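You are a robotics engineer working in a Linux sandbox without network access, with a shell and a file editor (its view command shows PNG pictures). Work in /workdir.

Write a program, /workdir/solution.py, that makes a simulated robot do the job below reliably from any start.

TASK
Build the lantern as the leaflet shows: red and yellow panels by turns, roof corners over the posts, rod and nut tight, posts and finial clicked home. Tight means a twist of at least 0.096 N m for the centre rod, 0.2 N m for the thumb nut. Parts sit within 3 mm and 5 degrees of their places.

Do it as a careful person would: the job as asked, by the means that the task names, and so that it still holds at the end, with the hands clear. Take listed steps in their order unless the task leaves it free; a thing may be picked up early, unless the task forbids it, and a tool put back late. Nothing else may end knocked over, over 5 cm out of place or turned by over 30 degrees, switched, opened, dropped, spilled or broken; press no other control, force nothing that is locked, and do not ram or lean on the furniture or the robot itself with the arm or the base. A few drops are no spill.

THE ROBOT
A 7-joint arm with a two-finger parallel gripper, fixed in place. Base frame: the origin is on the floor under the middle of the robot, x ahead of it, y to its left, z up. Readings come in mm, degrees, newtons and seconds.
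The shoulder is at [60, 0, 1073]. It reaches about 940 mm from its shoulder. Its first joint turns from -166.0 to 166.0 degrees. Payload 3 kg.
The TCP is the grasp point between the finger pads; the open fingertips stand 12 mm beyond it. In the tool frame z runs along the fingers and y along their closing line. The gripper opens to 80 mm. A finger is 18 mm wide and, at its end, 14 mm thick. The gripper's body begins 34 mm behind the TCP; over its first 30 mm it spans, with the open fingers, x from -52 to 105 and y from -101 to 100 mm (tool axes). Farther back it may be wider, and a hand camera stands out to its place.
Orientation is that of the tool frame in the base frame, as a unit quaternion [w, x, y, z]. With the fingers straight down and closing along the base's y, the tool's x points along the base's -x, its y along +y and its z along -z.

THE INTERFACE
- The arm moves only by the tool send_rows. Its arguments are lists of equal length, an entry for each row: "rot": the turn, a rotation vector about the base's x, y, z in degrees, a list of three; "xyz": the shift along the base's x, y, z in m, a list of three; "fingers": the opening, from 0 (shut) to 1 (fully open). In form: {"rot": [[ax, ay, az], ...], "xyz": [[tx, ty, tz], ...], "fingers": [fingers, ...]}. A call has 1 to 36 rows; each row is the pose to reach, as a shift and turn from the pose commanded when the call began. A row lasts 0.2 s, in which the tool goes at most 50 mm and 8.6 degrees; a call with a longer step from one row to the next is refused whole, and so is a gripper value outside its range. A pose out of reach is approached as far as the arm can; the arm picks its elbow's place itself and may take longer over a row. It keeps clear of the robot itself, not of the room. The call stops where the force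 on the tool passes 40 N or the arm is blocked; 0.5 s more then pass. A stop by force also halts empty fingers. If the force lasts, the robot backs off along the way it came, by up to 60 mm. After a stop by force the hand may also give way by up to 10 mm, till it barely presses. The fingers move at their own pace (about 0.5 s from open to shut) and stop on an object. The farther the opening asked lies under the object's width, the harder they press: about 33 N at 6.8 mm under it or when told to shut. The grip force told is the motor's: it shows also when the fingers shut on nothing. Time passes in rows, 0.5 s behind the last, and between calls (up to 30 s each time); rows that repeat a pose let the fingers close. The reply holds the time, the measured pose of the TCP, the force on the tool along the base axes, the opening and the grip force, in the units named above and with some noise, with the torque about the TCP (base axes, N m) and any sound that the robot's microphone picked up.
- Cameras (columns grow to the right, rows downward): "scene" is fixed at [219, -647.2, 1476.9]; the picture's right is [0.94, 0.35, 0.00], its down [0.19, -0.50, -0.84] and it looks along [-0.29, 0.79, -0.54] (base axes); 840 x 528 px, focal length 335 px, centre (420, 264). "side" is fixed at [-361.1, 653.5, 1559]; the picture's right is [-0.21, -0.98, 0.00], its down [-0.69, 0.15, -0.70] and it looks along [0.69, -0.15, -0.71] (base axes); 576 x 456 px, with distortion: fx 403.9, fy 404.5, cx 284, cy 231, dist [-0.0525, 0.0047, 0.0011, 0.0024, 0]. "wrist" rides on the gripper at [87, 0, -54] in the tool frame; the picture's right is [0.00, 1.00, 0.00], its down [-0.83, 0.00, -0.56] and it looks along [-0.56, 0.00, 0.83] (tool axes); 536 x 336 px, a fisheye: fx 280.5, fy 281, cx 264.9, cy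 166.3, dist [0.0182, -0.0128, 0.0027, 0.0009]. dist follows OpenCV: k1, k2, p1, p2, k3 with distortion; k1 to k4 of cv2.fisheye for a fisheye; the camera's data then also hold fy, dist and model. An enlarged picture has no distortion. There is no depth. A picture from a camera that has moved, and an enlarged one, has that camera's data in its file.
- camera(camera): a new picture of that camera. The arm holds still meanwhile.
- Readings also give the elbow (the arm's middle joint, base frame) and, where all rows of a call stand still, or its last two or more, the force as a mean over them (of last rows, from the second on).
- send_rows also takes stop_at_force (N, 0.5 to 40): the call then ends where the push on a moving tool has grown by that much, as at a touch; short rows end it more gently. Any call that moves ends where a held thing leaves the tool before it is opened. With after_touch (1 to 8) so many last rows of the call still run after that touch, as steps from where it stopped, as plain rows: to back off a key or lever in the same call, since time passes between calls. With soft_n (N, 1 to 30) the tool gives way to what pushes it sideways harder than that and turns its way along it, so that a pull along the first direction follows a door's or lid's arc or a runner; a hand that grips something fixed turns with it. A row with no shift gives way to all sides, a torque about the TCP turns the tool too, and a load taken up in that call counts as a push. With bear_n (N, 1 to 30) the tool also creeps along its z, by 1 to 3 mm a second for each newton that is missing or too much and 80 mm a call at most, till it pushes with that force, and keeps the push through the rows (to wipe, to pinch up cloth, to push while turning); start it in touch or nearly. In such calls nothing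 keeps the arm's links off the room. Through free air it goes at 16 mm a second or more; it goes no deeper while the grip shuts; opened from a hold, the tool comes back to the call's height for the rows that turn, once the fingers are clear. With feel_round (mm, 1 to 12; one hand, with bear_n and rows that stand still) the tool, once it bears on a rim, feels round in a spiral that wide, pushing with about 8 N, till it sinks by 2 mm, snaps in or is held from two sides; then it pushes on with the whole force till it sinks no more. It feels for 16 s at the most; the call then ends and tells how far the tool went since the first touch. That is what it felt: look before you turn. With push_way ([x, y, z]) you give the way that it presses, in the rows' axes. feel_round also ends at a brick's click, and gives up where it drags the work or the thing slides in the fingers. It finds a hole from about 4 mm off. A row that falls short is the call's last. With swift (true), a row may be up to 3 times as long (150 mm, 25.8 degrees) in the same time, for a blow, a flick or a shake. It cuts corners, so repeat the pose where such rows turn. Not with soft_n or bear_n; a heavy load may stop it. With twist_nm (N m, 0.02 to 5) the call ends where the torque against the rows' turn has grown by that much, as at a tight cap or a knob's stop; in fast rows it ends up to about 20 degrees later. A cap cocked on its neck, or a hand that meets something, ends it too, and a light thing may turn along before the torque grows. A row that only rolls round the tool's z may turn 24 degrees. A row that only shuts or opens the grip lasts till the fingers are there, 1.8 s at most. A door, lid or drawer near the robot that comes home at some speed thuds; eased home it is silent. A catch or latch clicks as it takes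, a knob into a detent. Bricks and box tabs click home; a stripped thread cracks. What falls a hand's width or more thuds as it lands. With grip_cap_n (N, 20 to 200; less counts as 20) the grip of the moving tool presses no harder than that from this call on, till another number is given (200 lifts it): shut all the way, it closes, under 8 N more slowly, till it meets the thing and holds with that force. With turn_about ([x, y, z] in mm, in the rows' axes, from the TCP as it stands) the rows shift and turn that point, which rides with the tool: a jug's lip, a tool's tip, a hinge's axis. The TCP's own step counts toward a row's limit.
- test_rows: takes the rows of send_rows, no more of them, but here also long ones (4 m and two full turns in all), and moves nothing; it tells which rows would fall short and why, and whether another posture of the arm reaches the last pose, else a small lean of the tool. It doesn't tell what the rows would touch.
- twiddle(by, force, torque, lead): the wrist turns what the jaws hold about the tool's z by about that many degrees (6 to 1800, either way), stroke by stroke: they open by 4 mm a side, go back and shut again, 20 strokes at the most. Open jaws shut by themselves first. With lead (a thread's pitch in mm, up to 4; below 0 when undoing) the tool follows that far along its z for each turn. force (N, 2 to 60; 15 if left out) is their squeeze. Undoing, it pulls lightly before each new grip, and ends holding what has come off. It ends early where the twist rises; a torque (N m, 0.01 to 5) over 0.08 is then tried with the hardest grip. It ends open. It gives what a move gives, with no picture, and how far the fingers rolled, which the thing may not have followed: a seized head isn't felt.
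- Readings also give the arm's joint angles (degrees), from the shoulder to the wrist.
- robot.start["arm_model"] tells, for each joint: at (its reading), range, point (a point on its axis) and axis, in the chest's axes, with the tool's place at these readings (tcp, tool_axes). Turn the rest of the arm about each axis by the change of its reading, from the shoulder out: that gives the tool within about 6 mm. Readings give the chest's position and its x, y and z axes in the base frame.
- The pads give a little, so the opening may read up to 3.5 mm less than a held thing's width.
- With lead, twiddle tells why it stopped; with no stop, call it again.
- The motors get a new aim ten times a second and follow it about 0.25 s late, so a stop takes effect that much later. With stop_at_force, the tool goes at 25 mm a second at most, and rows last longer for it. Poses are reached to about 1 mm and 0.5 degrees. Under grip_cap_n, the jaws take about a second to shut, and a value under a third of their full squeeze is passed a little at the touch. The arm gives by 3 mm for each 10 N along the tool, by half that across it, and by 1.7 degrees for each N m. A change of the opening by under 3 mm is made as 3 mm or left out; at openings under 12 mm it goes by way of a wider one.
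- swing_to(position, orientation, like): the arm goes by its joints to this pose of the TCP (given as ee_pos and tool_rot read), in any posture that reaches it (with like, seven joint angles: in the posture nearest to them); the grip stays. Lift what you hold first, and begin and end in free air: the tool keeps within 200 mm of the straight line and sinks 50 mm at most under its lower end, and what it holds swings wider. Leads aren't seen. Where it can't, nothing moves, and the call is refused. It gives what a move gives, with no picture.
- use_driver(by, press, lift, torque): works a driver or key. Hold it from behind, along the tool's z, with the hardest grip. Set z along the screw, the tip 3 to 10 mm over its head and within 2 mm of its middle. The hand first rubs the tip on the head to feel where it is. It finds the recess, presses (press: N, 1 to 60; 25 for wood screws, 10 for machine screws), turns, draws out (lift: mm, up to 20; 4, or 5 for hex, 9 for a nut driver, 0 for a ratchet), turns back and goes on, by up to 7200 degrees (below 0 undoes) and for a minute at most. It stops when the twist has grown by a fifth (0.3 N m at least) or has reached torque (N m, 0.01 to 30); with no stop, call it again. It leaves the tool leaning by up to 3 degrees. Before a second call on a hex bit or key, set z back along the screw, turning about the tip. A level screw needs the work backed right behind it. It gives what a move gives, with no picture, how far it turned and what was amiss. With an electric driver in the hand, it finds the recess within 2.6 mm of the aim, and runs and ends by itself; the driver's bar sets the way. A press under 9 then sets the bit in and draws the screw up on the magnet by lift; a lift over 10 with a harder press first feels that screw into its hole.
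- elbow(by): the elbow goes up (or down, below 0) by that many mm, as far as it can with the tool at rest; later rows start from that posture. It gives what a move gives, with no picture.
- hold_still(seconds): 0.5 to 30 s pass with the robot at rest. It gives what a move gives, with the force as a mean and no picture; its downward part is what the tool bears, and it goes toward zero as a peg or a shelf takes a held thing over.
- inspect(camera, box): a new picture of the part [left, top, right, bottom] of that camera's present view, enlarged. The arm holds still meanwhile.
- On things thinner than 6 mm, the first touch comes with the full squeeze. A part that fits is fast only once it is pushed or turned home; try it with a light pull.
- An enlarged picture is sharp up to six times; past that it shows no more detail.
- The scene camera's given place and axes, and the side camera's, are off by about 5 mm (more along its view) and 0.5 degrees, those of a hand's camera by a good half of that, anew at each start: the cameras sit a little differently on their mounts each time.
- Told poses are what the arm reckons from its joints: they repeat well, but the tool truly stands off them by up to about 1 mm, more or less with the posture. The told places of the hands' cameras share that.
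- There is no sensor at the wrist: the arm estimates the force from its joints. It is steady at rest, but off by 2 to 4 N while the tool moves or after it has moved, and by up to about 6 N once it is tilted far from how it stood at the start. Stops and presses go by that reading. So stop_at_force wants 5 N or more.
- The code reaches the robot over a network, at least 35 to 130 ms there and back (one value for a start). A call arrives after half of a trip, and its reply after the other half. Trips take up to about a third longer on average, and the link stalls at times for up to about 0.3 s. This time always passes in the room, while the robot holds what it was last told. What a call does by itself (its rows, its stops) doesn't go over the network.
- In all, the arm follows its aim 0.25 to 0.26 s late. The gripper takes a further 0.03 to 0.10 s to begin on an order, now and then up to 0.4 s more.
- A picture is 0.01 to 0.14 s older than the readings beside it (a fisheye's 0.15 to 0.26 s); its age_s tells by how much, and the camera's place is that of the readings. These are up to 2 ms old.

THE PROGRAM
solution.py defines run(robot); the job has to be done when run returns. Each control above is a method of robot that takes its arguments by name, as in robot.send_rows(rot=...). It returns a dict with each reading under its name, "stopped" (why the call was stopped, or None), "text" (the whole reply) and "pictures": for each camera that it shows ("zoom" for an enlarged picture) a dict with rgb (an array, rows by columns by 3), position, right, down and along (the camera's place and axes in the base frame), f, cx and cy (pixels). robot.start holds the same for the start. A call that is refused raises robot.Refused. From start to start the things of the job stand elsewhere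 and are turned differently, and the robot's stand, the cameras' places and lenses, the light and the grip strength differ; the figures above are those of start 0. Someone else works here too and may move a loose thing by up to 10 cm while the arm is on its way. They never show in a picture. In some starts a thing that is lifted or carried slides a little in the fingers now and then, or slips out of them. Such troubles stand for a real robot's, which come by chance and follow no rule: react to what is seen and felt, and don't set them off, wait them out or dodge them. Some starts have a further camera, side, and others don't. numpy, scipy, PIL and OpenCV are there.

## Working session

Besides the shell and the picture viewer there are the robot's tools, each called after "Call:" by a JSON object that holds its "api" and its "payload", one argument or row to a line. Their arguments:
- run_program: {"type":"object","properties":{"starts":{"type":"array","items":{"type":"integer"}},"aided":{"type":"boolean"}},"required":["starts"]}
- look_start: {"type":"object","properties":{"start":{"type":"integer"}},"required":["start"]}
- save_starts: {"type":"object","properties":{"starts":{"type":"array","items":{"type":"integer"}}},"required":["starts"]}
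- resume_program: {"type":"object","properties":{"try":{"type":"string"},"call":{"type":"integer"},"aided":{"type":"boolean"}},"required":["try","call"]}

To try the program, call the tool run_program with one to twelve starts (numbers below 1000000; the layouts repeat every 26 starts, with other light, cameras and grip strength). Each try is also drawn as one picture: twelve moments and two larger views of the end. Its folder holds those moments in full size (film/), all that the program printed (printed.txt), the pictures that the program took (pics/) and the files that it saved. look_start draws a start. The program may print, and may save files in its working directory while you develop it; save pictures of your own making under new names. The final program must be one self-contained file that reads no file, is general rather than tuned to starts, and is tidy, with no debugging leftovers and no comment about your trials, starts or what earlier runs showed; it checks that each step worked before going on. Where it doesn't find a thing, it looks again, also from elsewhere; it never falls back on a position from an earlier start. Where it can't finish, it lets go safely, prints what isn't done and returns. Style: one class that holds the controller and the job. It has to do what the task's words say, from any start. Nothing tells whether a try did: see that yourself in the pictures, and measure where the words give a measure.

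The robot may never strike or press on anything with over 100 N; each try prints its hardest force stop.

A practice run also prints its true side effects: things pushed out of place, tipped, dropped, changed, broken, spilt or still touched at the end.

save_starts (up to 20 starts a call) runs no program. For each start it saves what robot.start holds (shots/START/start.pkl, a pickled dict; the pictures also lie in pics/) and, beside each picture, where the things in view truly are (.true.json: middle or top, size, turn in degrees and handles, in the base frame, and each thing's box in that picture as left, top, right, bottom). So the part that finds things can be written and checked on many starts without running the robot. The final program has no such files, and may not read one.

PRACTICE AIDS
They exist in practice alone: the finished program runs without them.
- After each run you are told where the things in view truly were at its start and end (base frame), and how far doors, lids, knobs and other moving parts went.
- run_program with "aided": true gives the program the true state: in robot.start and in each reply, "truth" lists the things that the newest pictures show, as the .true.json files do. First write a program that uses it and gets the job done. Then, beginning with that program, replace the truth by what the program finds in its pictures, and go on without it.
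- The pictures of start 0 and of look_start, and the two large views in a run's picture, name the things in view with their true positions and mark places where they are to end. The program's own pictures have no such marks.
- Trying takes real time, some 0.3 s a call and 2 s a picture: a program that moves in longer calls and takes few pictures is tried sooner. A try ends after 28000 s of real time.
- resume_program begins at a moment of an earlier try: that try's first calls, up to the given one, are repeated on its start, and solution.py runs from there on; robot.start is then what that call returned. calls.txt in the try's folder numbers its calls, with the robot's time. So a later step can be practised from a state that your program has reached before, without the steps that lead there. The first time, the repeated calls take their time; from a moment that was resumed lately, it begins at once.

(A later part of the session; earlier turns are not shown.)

```bash
cd /workdir && ls && diff -r src src_045; cat mk.sh build.sh
```

```text
__pycache__
build.sh
cs.py
dbg.py
dev.py
ed.py
good_045.py
lantern.py
lay.py
lg
log.txt
m1.txt
m2.txt
mk.sh
mock.py
mock2.py
mont.py
p1.py
pf.py
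pics
prof.py
runs
shots
show.py
sm
sm2
solution.py
src
src_042
src_044
src_045
src_mid
src_old
start0
t1.py
t10.py
t11.py
t12.py
t13.py
t14.py
t15.py
t16.py
t17.py
t18.py
t19.py
t2.py
t20.py
t21.py
t3.py
t4.py
t5.py
t6.py
t7.py
t8.py
t9.py
v
vis.py
diff -r src/e_job.py src_045/e_job.py
122,124c122
<         short = self.tool[2, 3] - there[2, 3]
<         beside_tray = moved(part.pose, part.model.skin)[:, 2].min() < self.table + TRAY_HEIGHT / 2
<         if short > 3 + TRAY_HEIGHT * beside_tray:
---
>         if self.tool[2, 3] > there[2, 3] + 3:
127,129d124
<         if short > 3:
<             there = pose(self.tool[:3, 3] - there[:3, 3]) @ there
<             self.move(there)
diff -r src/z_dev.py src_045/z_dev.py
184,190d183
< 
< def lying(kind,centre,yaw,**k):
<     def job(b):
<         b.grip(80); b.find_base(); b.survey([n for n in LEAST_SCORE if n!=kind])
<         b.things.append(SimpleNamespace(kind=kind,model=SHAPES[kind],seat=None,pose=pose(centre,(0,0,yaw))@pose(turn=(0,90,0))@pose(-SHAPES[kind].middle)))
<         b.quick=True; b.fill(kind,dict(STEPS)[kind][0])
<     return job
# usage: mk.sh 'python code for run body'
cd /workdir && bash build.sh && { cat dbg.py; printf 'def run(robot):\n    %s\n' "${1:-devrun(robot)}"; } > solution.py
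cd /workdir && cat src/a_geo.py src/b_shapes.py src/b2_handling.py src/c_sight.py src/d_class.py src/e_job.py src/f_steps.py src/g_run.py > lantern.py
cat lantern.py src/z_dev.py > dbg.py; python3 -c "import dbg"
```

```bash
cd /workdir && cat src/e_job.py && cat src/z_dev.py
```

```text
    # ------------------------------------------------------------ picking and carrying

    def loose(self, kind):
        return [thing for thing in self.things if thing.kind == kind and thing.seat is None]

    def look_round(self, centre, radius, distance):
        """Views of a round piece of the table from three sides, taken one by one as they are wanted."""
        for yaw, lean in ((-30, -8), (50, -8), (10, 25)):
            yaw += self.dice.uniform(-30, 30) * (self.troubles > 1)
            self.travel(self.above_things(self.viewpoint(centre, yaw, lean, distance)))
            yield self.look_at(centre + radius * np.vstack([np.eye(3), -np.eye(3)]))

    def best_match(self, part, views, places, hints=()):
        """The best match for a loose part over the places: on a tray, on the table, or however it may have fallen."""
        rests = [raised(rest, -drop) for rest in self.rests(part.kind) for drop in (0, TRAY_HEIGHT)]
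        resting = self.search(part.kind, views, rests, places, (3, 3, 1, 1, 1, 6), part)
        leaflet = solids_of(thing for thing in self.things if thing.kind == "leaflet")
        cloud = colour_cloud(self.colour_maps(part.kind, views, part), places + self.table * UP)
        cloud = cloud[(distances(cloud, self.solids(part)) > 0) & (distances(cloud, leaflet) > 20)][:2500]
        tumbled = attitudes(part.model, HANDLING[part.kind].topples)
        fallen = self.search(part.kind, views, tumbled, cloud, (3, 3, 3, 4, 4, 4), part, hints)
        return fallen if fallen.score > resting.score + 0.04 else resting

    def settle(self, part, views, start):
        """The best fit of a part. Most likely it stands or lies level, but it may also be tilted
        otherwise than it seemed, lie farther along, or lie the other way round."""
        middle, axes = moved(start, part.model.middle), np.vstack([start[:3, :3].T, -start[:3, :3].T])
        upmost, across = axes[axes[:, 2].argmax()], unit(np.cross(UP, start[:3, 2]))
        level = turned(start, middle, np.degrees(np.cross(upmost, UP)) * (upmost[2] > 0.996))
        fits = [(0.06, self.fit(views, part, level, (1.5, 1.5, 1, 0.3, 0.3, 2), about=pose(middle)))]
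        starts = [start]
        if tilt_of(start) > 10:
            starts += [turned(start, middle, angle * across) for angle in (-24, -12, 12, 24, 180)]
        if self.troubles:
            starts += [one @ pose(share * part.model.middle)
                       for one in starts[::5] for share in (-0.3, -0.15, 0.15, 0.3)]
        fits += [(0, self.fit(views, part, one, (2, 2, 3, 3, 3, 3), about=pose(middle))) for one in starts]
        for _ in range(20 if self.troubles else 0):
            best = max(fits, key=lambda entry: entry[0] + entry[1].support)[1].pose
            hop = pose(self.dice.normal(0, 4, 3)) @ turned(best, middle, self.dice.normal(0, 9, 3))
            fits.append((0, self.fit(views, part, hop, (2, 2, 3, 3, 3, 3), about=pose(middle))))
        return max(fits, key=lambda entry: entry[0] + entry[1].support)[1]

    def measure_loose(self, part, where):
        """Looks closely for a loose part at about this pose and measures it. False where it isn't there."""
        centre, lean = moved(where, part.model.middle), 1.5 * HANDLING[part.kind].racked
        looks = self.look_round(centre, part.model.radius + (25 if self.troubles else 12), 250)
        views = [next(looks), next(looks)]
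        places = grid(12, 3) + centre * (1, 1, 0)
        found = self.search(part.kind, views, self.rests(part.kind), places, (3, 3, 1, lean, lean, 6), part)
        if self.troubles or found.score < 0.45:
            views += looks
            found = self.best_match(part, views, grid(24, 3) + centre * (1, 1, 0), [where])
        if found.score < 0.25:
            return False
        found = self.settle(part, views, found.pose)
        if found.support < 0.55:
            return False
        part.pose = found.pose
        if HANDLING[part.kind].topples == 90 and tilt_of(part.pose) > 90:
            part.pose = end_over_end(part)
        return True

    def locate(self, part):
        """Finds a loose part anew: where it was, or else ever farther round."""
        if self.measure_loose(part, part.pose):
            return
        centre, refuted = moved(part.pose, part.model.middle), []
        for reach, distance in ((130, 330), (330, 430), (900, None)):
            if distance:
                views = list(self.look_round(centre, reach + part.model.radius, distance))
            else:
                views = [self.table_view(side, -5) for side in (42, 21, 0, -19, -38)]
            places = self.table_places(views, centre, reach)
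            for _ in range(2):
                found = self.best_match(part, views, places[distances(places, refuted) > 0])
                if found.score < 0.2:
                    break
                if self.measure_loose(part, found.pose):
                    return
                refuted.append(drum(25, -1, 1, moved(found.pose, part.model.middle) * (1, 1, 0)))
        raise RuntimeError(f"the {part.kind} was not found")

    def seatings(self, part, way, where, grasp, slack):
        """The ways to turn the part, where it is to go, that leave the hand room, as (cost, spin)."""
        return self.stances(part, where, grasp, way.hover, way.width + 8, 140 if way.twist else 20, slack)

    def plan(self, part, way, goals):
        """A spin and a grasp of the part that suit both where it is and one of the goals, and that goal."""
        for slack in (0, 2):
            options = []
            for cost, grasp in way.grasps:
                picks = self.stances(part, part.pose, grasp, way.lift, way.width + way.spare, slack=slack)[:4]
                cost += self.dice.uniform(0, 3 * max(self.troubles - 1, 0))
                for goal in goals if picks else []:
                    options += [(cost + a + b, grasp, pick, goal @ spin(put))
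                                for b, put in self.seatings(part, way, goal, grasp, slack)[:8] for a, pick in picks]
            for _, grasp, pick, goal in sorted(options, key=lambda option: option[0])[:50]:
                there, home = part.pose @ spin(pick) @ grasp, goal @ grasp
                lifted = raised(there, way.lift)
                if self.can_pass([lifted, there, lifted, raised(home, way.hover), raised(home, -5)]):
                    return spin(pick), grasp, goal
        return None

    def pick(self, part, way, turn, grasp):
        """Takes the part and lifts it; the hand comes and goes as steeply as the fingers' faces allow."""
        self.way, self.opening = way, way.width + way.spare
        closing = (part.pose @ turn @ grasp)[:3, 1]
        up = unit(UP - closing[2] * closing)
        self.travel(self.in_reach(pose(50 * up) @ part.pose @ turn @ grasp))
        view = self.look_at(moved(part.pose, part.model.skin))
        lean = 0.6 if way.racked else 0.1
        found = self.fit([view], part, part.pose, (2, 2, 0.3, lean, lean, 1.5))
        if found.support < 0.45:
            raise RuntimeError(f"the {part.kind} is not where it was")
        part.pose = self.origin = found.pose @ turn
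        there = part.pose @ grasp
        self.move(pose(30 * up) @ there)
        if self.move(there, stop_at_force=12) and way.dip:
            self.move(raised(there, -way.dip), 0.7, stop_at_force=7)
        short = self.tool[2, 3] - there[2, 3]
        beside_tray = moved(part.pose, part.model.skin)[:, 2].min() < self.table + TRAY_HEIGHT / 2
        if short > 3 + TRAY_HEIGHT * beside_tray:
            self.move(pose(30 * up) @ there)
            raise RuntimeError(f"the fingers met something at the {part.kind}")
        if short > 3:
            there = pose(self.tool[:3, 3] - there[:3, 3]) @ there
            self.move(there)
        self.grip(0)
        self.held, self.hold, self.clicked = part, inv(self.tool) @ part.pose, False
        self.hold[1, 3] -= moved(self.hold, grasp[:3, 3])[1]
        self.check_grip()
        if not self.move(pose(way.lift * up) @ there, 15, stop_at_force=20):
            raise RuntimeError(f"the {part.kind} is stuck")
        self.check_grip()

    def check_grip(self):
        width = self.way.width
        if self.width < 1.5:
            self.lose()
        if not max(width - 4, width / 2) < self.width < width + 2.5:
            raise RuntimeError(f"the {self.held.kind} is badly held")

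    def measure_hold(self):
        """Measures how the held part sits in the fingers, where it may have slid or turned."""
        self.check_grip()
        part, held, tall = self.held, self.tool @ self.hold, self.held.model.middle[2] > 60
        views = [self.look_at(moved(held, part.model.skin), 12)]
        if tall:
            views.append(self.look_at(held[None, :3, 3]))
        turns = [(0, angle, 0) for angle in (0, -5, 5, -10, 10, -16, 16, -23, 23)]
        turns += [(0, 0, angle) for angle in (-9, 9, -18, 18) if part.kind == "roof"]
        spread = (1.5, 0.4, 3, 0.3, 2, 4 if part.kind == "roof" else 0.3)

        def merit(found):
            change = inv(self.tool) @ found.pose @ inv(self.hold)
            shift = change[:3, 3] @ self.hold[:3, :3]
            return found.support - 0.006 * (norm(turn_of(change)) + norm(shift * (1, 1, 0.6)))

        fits = []
        for slide in (0, 7, 14, 21) if tall else (0, 4, 8):
            starts = [self.tool @ pose(turn=turn) @ self.hold @ pose(-slide * UP) for turn in turns]
            fits += [self.fit(views, part, start, spread, about=self.tool) for start in starts]
            best = max(fits, key=merit)
            if merit(best) > 0.92:
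                break
        if best.support < 0.5:
            raise RuntimeError(f"the {part.kind} has shifted in the fingers")
        part.pose, self.hold = best.pose, inv(self.tool) @ best.pose

    def free_spots(self, part, rests):
        """The poses in which the part could rest on the bare table before the base."""
        goals = [spot @ rest for spot in self.spots for rest in rests]
        return [goal for goal in goals if self.clearance(moved(goal, part.model.skin), self.solids(part), -np.inf) > 18]

    def put_down(self, where):
        """Lowers the held part by feel till it stands at about this pose, lets go and draws back."""
        there = where @ inv(self.hold)
        if apart(there, self.tool) > 1.5 or norm(turn_of(there @ inv(self.tool))) > 1:
            self.travel(raised(there, 45))
        self.move(raised(there, -35), 2, stop_at_force=8)
        self.check_grip()
        self.held.pose, self.held = where, None
        self.grip(self.way.width + 12)
        self.move(self.aim @ pose(-45 * UP), 15)

    def handy_spots(self, part, regrasp):
        """The poses on the table that are best for what is to follow the regrasp."""
        goals, way = self.free_spots(part, regrasp.rests), regrasp.then
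        if way is None:
            return goals
        costs = [min((cost + extra for extra, grasp in way.grasps[::3]
                      for cost, _ in self.stances(part, goal, grasp, way.lift, way.width + way.spare)), default=np.inf)
                 for goal in goals]
        return [goals[k] for k in np.argsort(costs)[:6] if costs[k] < np.inf]

    def reposition(self, part, regrasp, goals):
        """Takes the part and puts it down in one of the poses. False where the arm finds no way."""
        choice = self.plan(part, regrasp.way, goals)
        if choice is None:
            return False
        turn, grasp, goal = choice
        self.pick(part, regrasp.way, turn, grasp)
        if part.kind in PANELS and tilt_of(goal) < 5:
            self.travel(raised(goal @ inv(self.hold), 45))
            self.measure_hold()
        self.put_down(goal)
        return True

    def rescue(self, part):
        """Brings a part that has fallen over a step nearer to standing upright in the clear."""
        ends = [part.pose, end_over_end(part)] if HANDLING[part.kind].topples == 90 else [part.pose]
        for regrasp in RESCUES.get(part.kind, []):
            goals = self.handy_spots(part, regrasp)
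            for part.pose in ends:
                if self.reposition(part, regrasp, goals):
                    return
        self.nudge(part)

    def pushes(self, part):
        """The ways to push a part along the ground toward free room, as (cost, the tool's pose, its shift)."""
        points, middle = moved(part.pose, part.model.skin), moved(part.pose, part.model.middle)
        solids = self.solids(part)
        tip = SimpleNamespace(model=SimpleNamespace(spins=range(0, 360, 30), skin=np.zeros((1, 3))))
        for angle, length in product(bearing(part.pose[:3, 2]) + np.arange(0, 360, 45), (80, 40)):
            track = pose((*middle[:2], points[:, 2].min()), (0, 0, angle))
            ahead = heading(angle)
            rooms = [self.clearance(points + share * length * ahead, solids, -np.inf) for share in (0.3, 0.6, 1)]
            end = moved(inv(self.spots[0]) @ track, (length, 0, 0))
            if min(rooms) < -2 or end[0] < -20:
                continue
            merit = rooms[-1] / 3 - norm(end) / 25 + self.dice.uniform(0, 3)
            along, across, _ = moved(inv(track), points).T
            for side, (extra, grasp) in product((0, -7, 7), PUSHERS):
                start = track @ pose((along[np.abs(across - side) < 16].min() - 22, side, 0))
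                for cost, turn in self.stances(tip, start, grasp, 50, 0):
                    yield cost + extra + abs(side) / 7 - merit, start @ spin(turn) @ grasp, (length + 10) * ahead

    def nudge(self, part):
        """Pushes a part that can't be taken where it lies, with the fingers shut."""
        solids = self.solids(part)
        for _, start, shift in sorted(self.pushes(part), key=lambda push: push[0]):
            end = pose(shift) @ start
            rooms = (self.clearance(moved(tool, hand_skin(0)), solids, -np.inf) for tool in self.path(start, end, 8))
            if all(room > 1.5 for room in rooms) and self.can_pass([raised(start, 50), start, end, raised(end, 50)]):
                self.grip(0)
                self.travel(raised(start, 50))
                if self.move(start, stop_at_force=8):
                    self.move(end, stop_at_force=14)
                    self.move(pose(-4 * unit(shift)) @ self.aim)
                    part.pose = pose((self.aim - start)[:3, 3]) @ part.pose
                return self.rise(50)
        raise RuntimeError(f"the arm finds no way to take the {part.kind}")

    def turn_over(self, part):
        """Stands the nut, which lies upside down, on its rim and lays it down on its other face."""
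        self.locate(part)
        part.pose = end_over_end(part)
        on_rim = self.reposition(part, FACE_TO_RIM, self.handy_spots(part, FACE_TO_RIM))
        self.no_thread, top = False, part.pose[:3, 2]
        if on_rim:
            self.locate(part)
            if part.pose[:3, 2] @ top < 0:
                part.pose = end_over_end(part)
            self.reposition(part, RIM_TO_FACE, self.handy_spots(part, RIM_TO_FACE))
< truncated lines 267-296 >
..., 480 - 1.1 * height)
            side = np.sign((self.tool - lookout)[:3, 3] @ lookout[:3, 1]) or 1
            self.travel(self.in_reach(lookout @ pose((0, side * aside, 0))))
            if self.measure_lantern(way.guides, 3, least_shift=4.5 if aside else 0):
                return
            if not self.measure_lantern(way.guides, 12, reach=120):
                break
        raise RuntimeError("the lantern was not found")

    def suit_arm(self, seat):
        """The seat, turned so that the arm can bring the held part down on it."""
        for _, angle in self.seatings(self.held, self.way, self.base.pose @ seat, inv(self.hold), 3):
            home = self.home(seat @ spin(angle))
            if self.can_pass([raised(home, self.way.hover), raised(home, -5)]):
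                return seat @ spin(angle)
        raise RuntimeError(f"the arm finds no way to fit the {self.held.kind}")

    def present(self, seat, yaw):
        """Brings the held part over its seat, measuring both. Gives the seat, turned to suit the arm."""
        part, way = self.held, self.way
        self.watch_lantern(way, yaw)
        self.measure_hold()
        seat = self.suit_arm(seat)
        self.travel(raised(self.home(seat), way.hover))
        self.check_grip()
        if not way.aside:
            self.measure_lantern(way.guides, 1)
            if part.model.spins is ROUND:
                self.measure_hold()
            self.move(raised(self.home(seat), way.hover), 10, stop_at_force=12)
        return seat

    def home(self, seat):
        """The tool's pose with the held part on the seat."""
        return self.base.pose @ seat @ inv(self.hold)


# ================= development only
import pickle,time,traceback,sys,builtins
np.set_printoptions(precision=2,suppress=True,linewidth=200)
LOGF=[None]
def log(*a):
    if LOGF[0] is None: LOGF[0]=open('log.txt','w')
    builtins.print(*a,file=LOGF[0],flush=True)
QUIET=[0]
def print(*a):
    log('!!',*a)
    if not QUIET[0]: builtins.print(*a)
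def draw(v,items,others=()):
    im=np.ascontiguousarray(np.clip((v.image[:,:,::-1]/255.)**0.7*255,0,255).astype(np.uint8))
    for m,T in items:
        P=moved(T,outline(m,moved(inv(T),v.camera[:3,3]))[:,:3]); P=P[~hidden(v.camera[:3,3],P,[*placed(T,m.solids),*v.hand,*others])]
        for p in project(v,P):
            if np.all(np.abs(p)<5000): cv2.circle(im,tuple(int(a) for a in p*16),12,(0,255,0),-1,cv2.LINE_AA,4)
    return im
def p6(T): return '[%s | %s]'%(' '.join('%.1f'%a for a in T[:3,3]),' '.join('%.1f'%a for a in turn_of(T)))
class Counted:
    def __init__(s,r,n=0): s.r=r; s.n=n; s.start=r.start; s.Refused=r.Refused; s.spent={}; s.truth=r.start.get('truth'); s.known={}; s.quiet=set()
    def __getattr__(s,name):
        f=getattr(s.r,name)
        def g(**k):
            s.n+=1; t=time.time(); o=f(**k); s.spent[name]=s.spent.get(name,0)+time.time()-t
            if o.get('truth'): s.truth=o['truth']
            odd=[l for l in o['text'].split('\n') if not l.startswith(('t:','joints allow','ee_pos','tool_rot','ft_force','torque','gripper_w','grip_f','joint an','elbow','chest','mean force','every row','stops so far','picture','The picture'))]
            if odd and name not in('camera','inspect'): log('   #%d %s %s: %s'%(s.n,name,{a:b for a,b in k.items() if a not in('rot','xyz','fingers')},' / '.join(odd)[:300]))
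            if 'ee_pos' in o: s.trace.write('%d %s t%.1f %s w%.1f g%.0f F%s J%s %s\n'%(s.n,name,o['t'],o['ee_pos'],o['gripper_width'],o['grip_force'],o['ft_force'],[round(a) for a in o['joint angles']],{a:b for a,b in k.items() if a not in('rot','xyz','fingers')} or '')); s.trace.flush()
            return o
        return g
NAMES={'roof':'lantern roof','base':'lantern base','lantern':'lantern base'}
class Dev(LanternBuilder):
    def __init__(s,robot,state=None):
        s.k=0; s.t0=time.time(); s.step=0; s.skip=0
        if state is None: LanternBuilder.__init__(s,Counted(robot))
        else:
            d=pickle.load(open('/workdir/runs/%s/%s.pkl'%state,'rb')); s.__dict__.update(d); s.robot=Counted(robot,d['calls']); s.reply=robot.start
            for t in s.things: t.model=SHAPES[t.kind]
            if 'to_do' not in d: s.step-=1
            s.clicked=False; s.no_thread=False; s.to_do=[k for k,S in STEPS for _ in S]; s.origin=d.get('origin'); s.joints=robot.start['joint angles']; s.way=d.get('way'); s.troubles=0; s.dice=np.random.default_rng(0); s.roof_grip=d.get('roof_grip'); s.roof_allowance=0.5
            if 'spots' not in d: s.spots=[pose(s.base.pose[:3,3],(0,0,s.ahead()))@pose((-150,y,0)) for y in (0,-45,45,-90,90)]
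        s.robot.trace=open('trace.txt','w')
    def save(s,name):
        d={k:v for k,v in s.__dict__.items() if k not in('robot','reply','t0')}; d['calls']=s.robot.n
        w=d['wide_view']; d['wide_view']=SimpleNamespace(**{**vars(w),'image':np.zeros(w.image.shape[:2]+(1,),np.uint8),'edges':None})
        pickle.dump(d,open(name+'.pkl','wb')); log('== saved',name,'call',s.robot.n,'real %.0f s'%(time.time()-s.t0),'sim',s.reply.get('t'),{k:round(v) for k,v in s.robot.spent.items()})
    def true(s,kind,T,model):
        key=NAMES.get(kind,kind); c=moved(T,(0,0,23) if key=='lantern base' else model.middle)
        L=sorted([t for t in (s.robot.truth or []) if key in t['name']],key=lambda t:norm(np.array(t['centre'])-c))
        return 'true-fit %s tilt %d/%.1f yaw %d'%((np.array(L[0]['centre'])-c).round(1),L[0]['tilt'],tilt_of(T),L[0]['yaw']) if L else ''
    def view_of(s,picture):
        v=LanternBuilder.view_of(s,picture); v.n=s.robot.n; return v
    def look_at(s,*a,**k):
        v=LanternBuilder.look_at(s,*a,**k)
        if s.robot.truth: open('truth.txt','a').write('%d %s\n'%(s.robot.n,[(t['name'],t['centre'],t['yaw'],t['tilt']) for t in s.robot.truth]))
        return v
    batch=None
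    def fit(s,views,thing,start,spread,parts=(),**o):
        f=LanternBuilder.fit(s,views,thing,start,spread,parts,**o); rec=(views,SimpleNamespace(**{**vars(thing),'pose':start}),thing is s.held,spread,o,f,s.solids(thing,*parts)+(placed(s.tool@s.hold,s.held.model.solids) if s.held and s.held is not thing else []))
        if s.batch is None: s.record(*rec)
        else: s.batch.append(rec)
        return f
    def record(s,views,thing,held,spread,o,f,oth,extra=''):
        s.k+=1; A=o.get('about',pose(thing.pose[:3,3])); d=inv(A)@f.pose@inv(thing.pose)@A
        log(' fit%d #%d %s%s q=%.2f seen %.2f'%(s.k,s.robot.n,thing.kind,' held' if held else '',f.support,f.seen),'d',p6(d),extra,s.true(thing.kind,f.pose,thing.model))
        im=draw(views[0],[(thing.model,f.pose)],oth); cv2.putText(im,'%d %s %.2f'%(s.k,thing.kind,f.support),(4,30),0,0.5,(0,255,255),1); cv2.imwrite('fit%03d.jpg'%s.k,im)
        pickle.dump(dict(views=[SimpleNamespace(**{**v.__dict__,'image':None,'edges':None}) for v in views],kind=thing.kind,model=thing.model if thing.kind=='lantern' else None,pose=thing.pose,spread=spread,o=o,others=oth,result=f.pose),open('fit%03d.pkl'%s.k,'wb'))
    def measure_hold(s):
        s.batch=[]; old=s.hold
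        try: LanternBuilder.measure_hold(s)
        finally:
            B,s.batch=s.batch,None
            if B:
                f=next((b[5] for b in B if s.held and b[5].pose is s.held.pose),max((b[5] for b in B),key=lambda f:f.support))
                s.record(*B[0][:5],f,B[0][6],'foot %s first %.2f'%((s.hold-old)[:3,3].round(1),B[0][5].support))
    def settle(s,part,views,start):
        s.batch=[]; r=LanternBuilder.settle(s,part,views,start); B,s.batch=s.batch,None
        k=next((i for i,b in enumerate(B) if b[5] is r),0); s.record(*B[k],'settle %d of %s'%(k,' '.join('%.2f'%b[5].support for b in B))); return r
    def measure_lantern(s,way,spread,reach=0,**k):
        old,s.batch=s.batch,[]
        try: return LanternBuilder.measure_lantern(s,way,spread,reach,**k)
        finally:
            B,s.batch=s.batch,old
            if B: s.record(*max(B,key=lambda b:b[5].support*ramp(b[5].seen,0,0.2)),'WIDE' if reach else '')
    def roof_turn(s):
        s.batch=[]; r=None
        try:
            r=LanternBuilder.roof_turn(s)
            if s.fake and sys._getframe(1).f_code.co_name=='fasten': s.fake=0; log('!! FAKE TURN'); return -4.5
            return r
        finally:
            B,s.batch=s.batch,None; y={t['name']:t['yaw'] for t in s.robot.truth or []}
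            if B: s.record(*max(B,key=lambda b:b[5].support))
            log(' ROOF TURN',r and round(r,1),'true',(y['lantern roof']-y['lantern base']+30)%60-30 if 'lantern roof' in y and 'lantern base' in y else None)
    drop=0; fake=0
    def pass_through(s,waypoints):
        if s.drop and s.held:
            s.drop-=1; P=[step for a,b in zip([s.aim,*waypoints],waypoints) for step in s.path(a,b)]
            n=min(len(P)-1,1+int(np.random.default_rng(s.robot.n).uniform(0.1,1.0)*len(P))); s.send(P[:n]); s.opening=s.way.width+14; s.send(P[n-1:n+2]+[P[min(n+1,len(P)-1)]]*6)
            log('!! DEV DROP'); log(' from',p6(s.tool@s.hold)); s.lose()
        LanternBuilder.pass_through(s,waypoints)
    quick=False
    def unwind(s):
        if s.quick and s.troubles>3: raise KeyError('enough')
        j=s.joints; LanternBuilder.unwind(s); log(' joints',[round(a) for a in j],*(['UNWOUND',[round(a) for a in s.joints]] if s.joints is not j else []))
    def put_down(s,where):
        LanternBuilder.put_down(s,where); log(' put down #%d'%s.robot.n,p6(where),s.posture(s.aim).round())
    def search(s,kind,views,*a,**k):
        t=time.process_time(); b=LanternBuilder.search(s,kind,views,*a,**k); s.k+=1
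        log(' search%d'%s.k,'#%d'%s.robot.n,kind,'%.2f'%b.score,p6(b.pose) if b.pose is not None else None,s.true(kind,b.pose,b.model) if b.pose is not None else '','%.1fs'%(time.process_time()-t))
        cv2.imwrite('fit%03d.jpg'%s.k,draw(views[-1],[(b.model,b.pose)] if b.pose is not None else []))
        pickle.dump(dict(views=[SimpleNamespace(**{**v.__dict__,'image':None,'edges':None}) for v in views],kind=kind,result=b.pose,others=s.solids()),open('fit%03d.pkl'%s.k,'wb'))
        return b
    def plan(s,part,way,goals):
        t=time.process_time(); n=s.robot.n; r=LanternBuilder.plan(s,part,way,goals); P=r and part.pose@r[0]@r[1]
        log(' plan',part.kind,'H' if way is HANDLING[part.kind] else ([r.way is way for r in RESCUES[part.kind]]+[True]).index(True),*(['pick',s.posture(P).round(),'%.0f'%s.stretch(P)] if r else ['NONE']),'tests',s.robot.n-n,'%.1fs'%(time.process_time()-t)); return r
    def present(s,*a):
        r=LanternBuilder.present(s,*a); H=s.home(r); log(' put',s.posture(H).round(),'%.0f'%s.stretch(H)); return r
    def press_home(s,part):
        log('!! PRESS',*s.lows); s.lows=[]; LanternBuilder.press_home(s,part)
    def pick(s,*a):
        s.current=a[0]; r=LanternBuilder.pick(s,*a); log(' picked #%d w %.1f g %.0f'%(s.robot.n,s.width,s.reply['grip_force']))
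        if s.drop_low:
            s.drop=s.drop_low=0; g=np.random.default_rng(s.robot.n); T=pose(g.normal(0,2,3)*(1,1,0)+(0,0,4))@turned(s.aim,s.aim[:3,3],g.normal(0,2.5,3)); s.move(T); s.grip(s.way.width+10)
            log('!! DEV DROP LOW'); s.lose()
        return r
    drop_low=0
    def nudge(s,part):
        p=part.pose; log('!! NUDGE',part.kind); LanternBuilder.nudge(s,part); log(' nudged #%d'%s.robot.n,(part.pose-p)[:3,3].round(),s.posture(s.aim).round())
    def turn_over(s,part):
        log('!! TURN OVER'); LanternBuilder.turn_over(s,part)
    def lower(s,home,height,*a,**k):
        h=LanternBuilder.lower(s,home,height,*a,**k); s.lows.append('%.1f>%.1f'%(height,h)); return h
    lows=[]
    def enter(s,home,gate,tries):
        s.lows=[]; n=s.robot.n
        try: h=LanternBuilder.enter(s,home,gate,tries); log(' entered #%d gate %s at'%(s.robot.n,gate),((h-home)[:3,3]@np.array([np.cross(UP,unit(home[:3,1]*(1,1,0))),unit(home[:3,1]*(1,1,0))]).T).round(1),'calls',s.robot.n-n,*[l for l in s.lows[1:] if l.startswith('%.1f>'%(gate-2.7))]); return h
        except RuntimeError: log(' not entered',gate,*s.lows); raise
        finally: s.lows=[]
    def confirm(s,part,*a):
        log(' lows',*s.lows); s.lows=[]; return LanternBuilder.confirm(s,part,*a)
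    def fill(s,kind,seat):
        if any(t.kind==kind and t.seat is not None and apart(t.seat,seat)<5 for t in s.things): return
        s.save('step%02d'%(s.step+1)); s.step+=1; log('--- step',s.step,kind,'at',p6(seat)); LanternBuilder.fill(s,kind,seat)
    def find_base(s):
        if s.base is None: LanternBuilder.find_base(s)
    def calibrate(s):
        LanternBuilder.calibrate(s); log('mount',p6(s.mount))
    def survey(s,kinds):
        if len(s.things)==1 or kinds is not LEAST_SCORE: LanternBuilder.survey(s,kinds); log('cast',s.cast,len(s.things))
def devrun(robot,state=None,job=None):
    b=Dev(robot,state)
    try: (job or LanternBuilder.build)(b); print('DONE')
    except Exception: print(traceback.format_exc()[-500:])
    b.save('end'); builtins.print('step',b.step,'real %.0f s'%(time.time()-b.t0),'sim',b.reply.get('t'))
def ld(f):
    import glob,os
    d=pickle.load(open(f,'rb'))
    D=os.path.dirname(f); C=[int(l.split()[0]) for l in open(D+'/calls.txt') if l.split()[-1] in('camera','inspect')]
    P=sorted(glob.glob(D+'/pics/*.png'),key=lambda p:int(os.path.basename(p).split('_')[0])); M=dict(zip(C[::-1],P[::-1]))
    for v in d['views']:
        g=[M[v.n]]; v.file=g[0]; v.image=cv2.GaussianBlur(cv2.imread(g[0])[:,:,::-1].astype(np.float32),(0,0),0.8); v.edges=edge_field(v.image)
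    d['model']=d.get('model') or SHAPES[d['kind']]
    return d
def refit(f,**k):
    d={**ld(f),**k}; t=time.time(); r=fit_outline(d['views'],d['model'],d['pose'],d['spread'],others=d['others'],**d['o']); return d,r

def drops(b):
    b.find_base(); b.survey(LEAST_SCORE); b.spots+=[pose(r.pose[:3,3],(0,0,b.ahead())) for r in b.loose("roof")]; b.quick=True; QUIET[0]=1
    rng=np.random.default_rng(int(b.base.pose[0,3]*10)); fails=0
    for kind,seats in STEPS:
        for seat in sorted(seats,key=lambda seat:-apart(b.base.pose@seat,pose(b.shoulder))):
            b.drop=int(rng.random()<(0.5 if kind in PANELS else 0.15)); b.drop_low=b.drop and rng.random()<0.4
            if kind=='nut': b.no_thread=rng.random()<0.7; b.drop=b.drop_low=0; b.fake=1
            try: b.fill(kind,seat)
            except (RuntimeError,KeyError) as e:
                print('GAVE UP',kind,e)
                part=min(b.loose(kind),key=lambda t:apart(t.pose,pose(b.shoulder)),default=None)
                if kind in('rod','frame','roof','nut'): return
                if getattr(b,'current',None) is not None and b.current.seat is None: b.current.kind='junk'

def lying(kind,centre,yaw,**k):
    def job(b):
        b.grip(80); b.find_base(); b.survey([n for n in LEAST_SCORE if n!=kind])
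        b.things.append(SimpleNamespace(kind=kind,model=SHAPES[kind],seat=None,pose=pose(centre,(0,0,yaw))@pose(turn=(0,90,0))@pose(-SHAPES[kind].middle)))
        b.quick=True; b.fill(kind,dict(STEPS)[kind][0])
    return job
```

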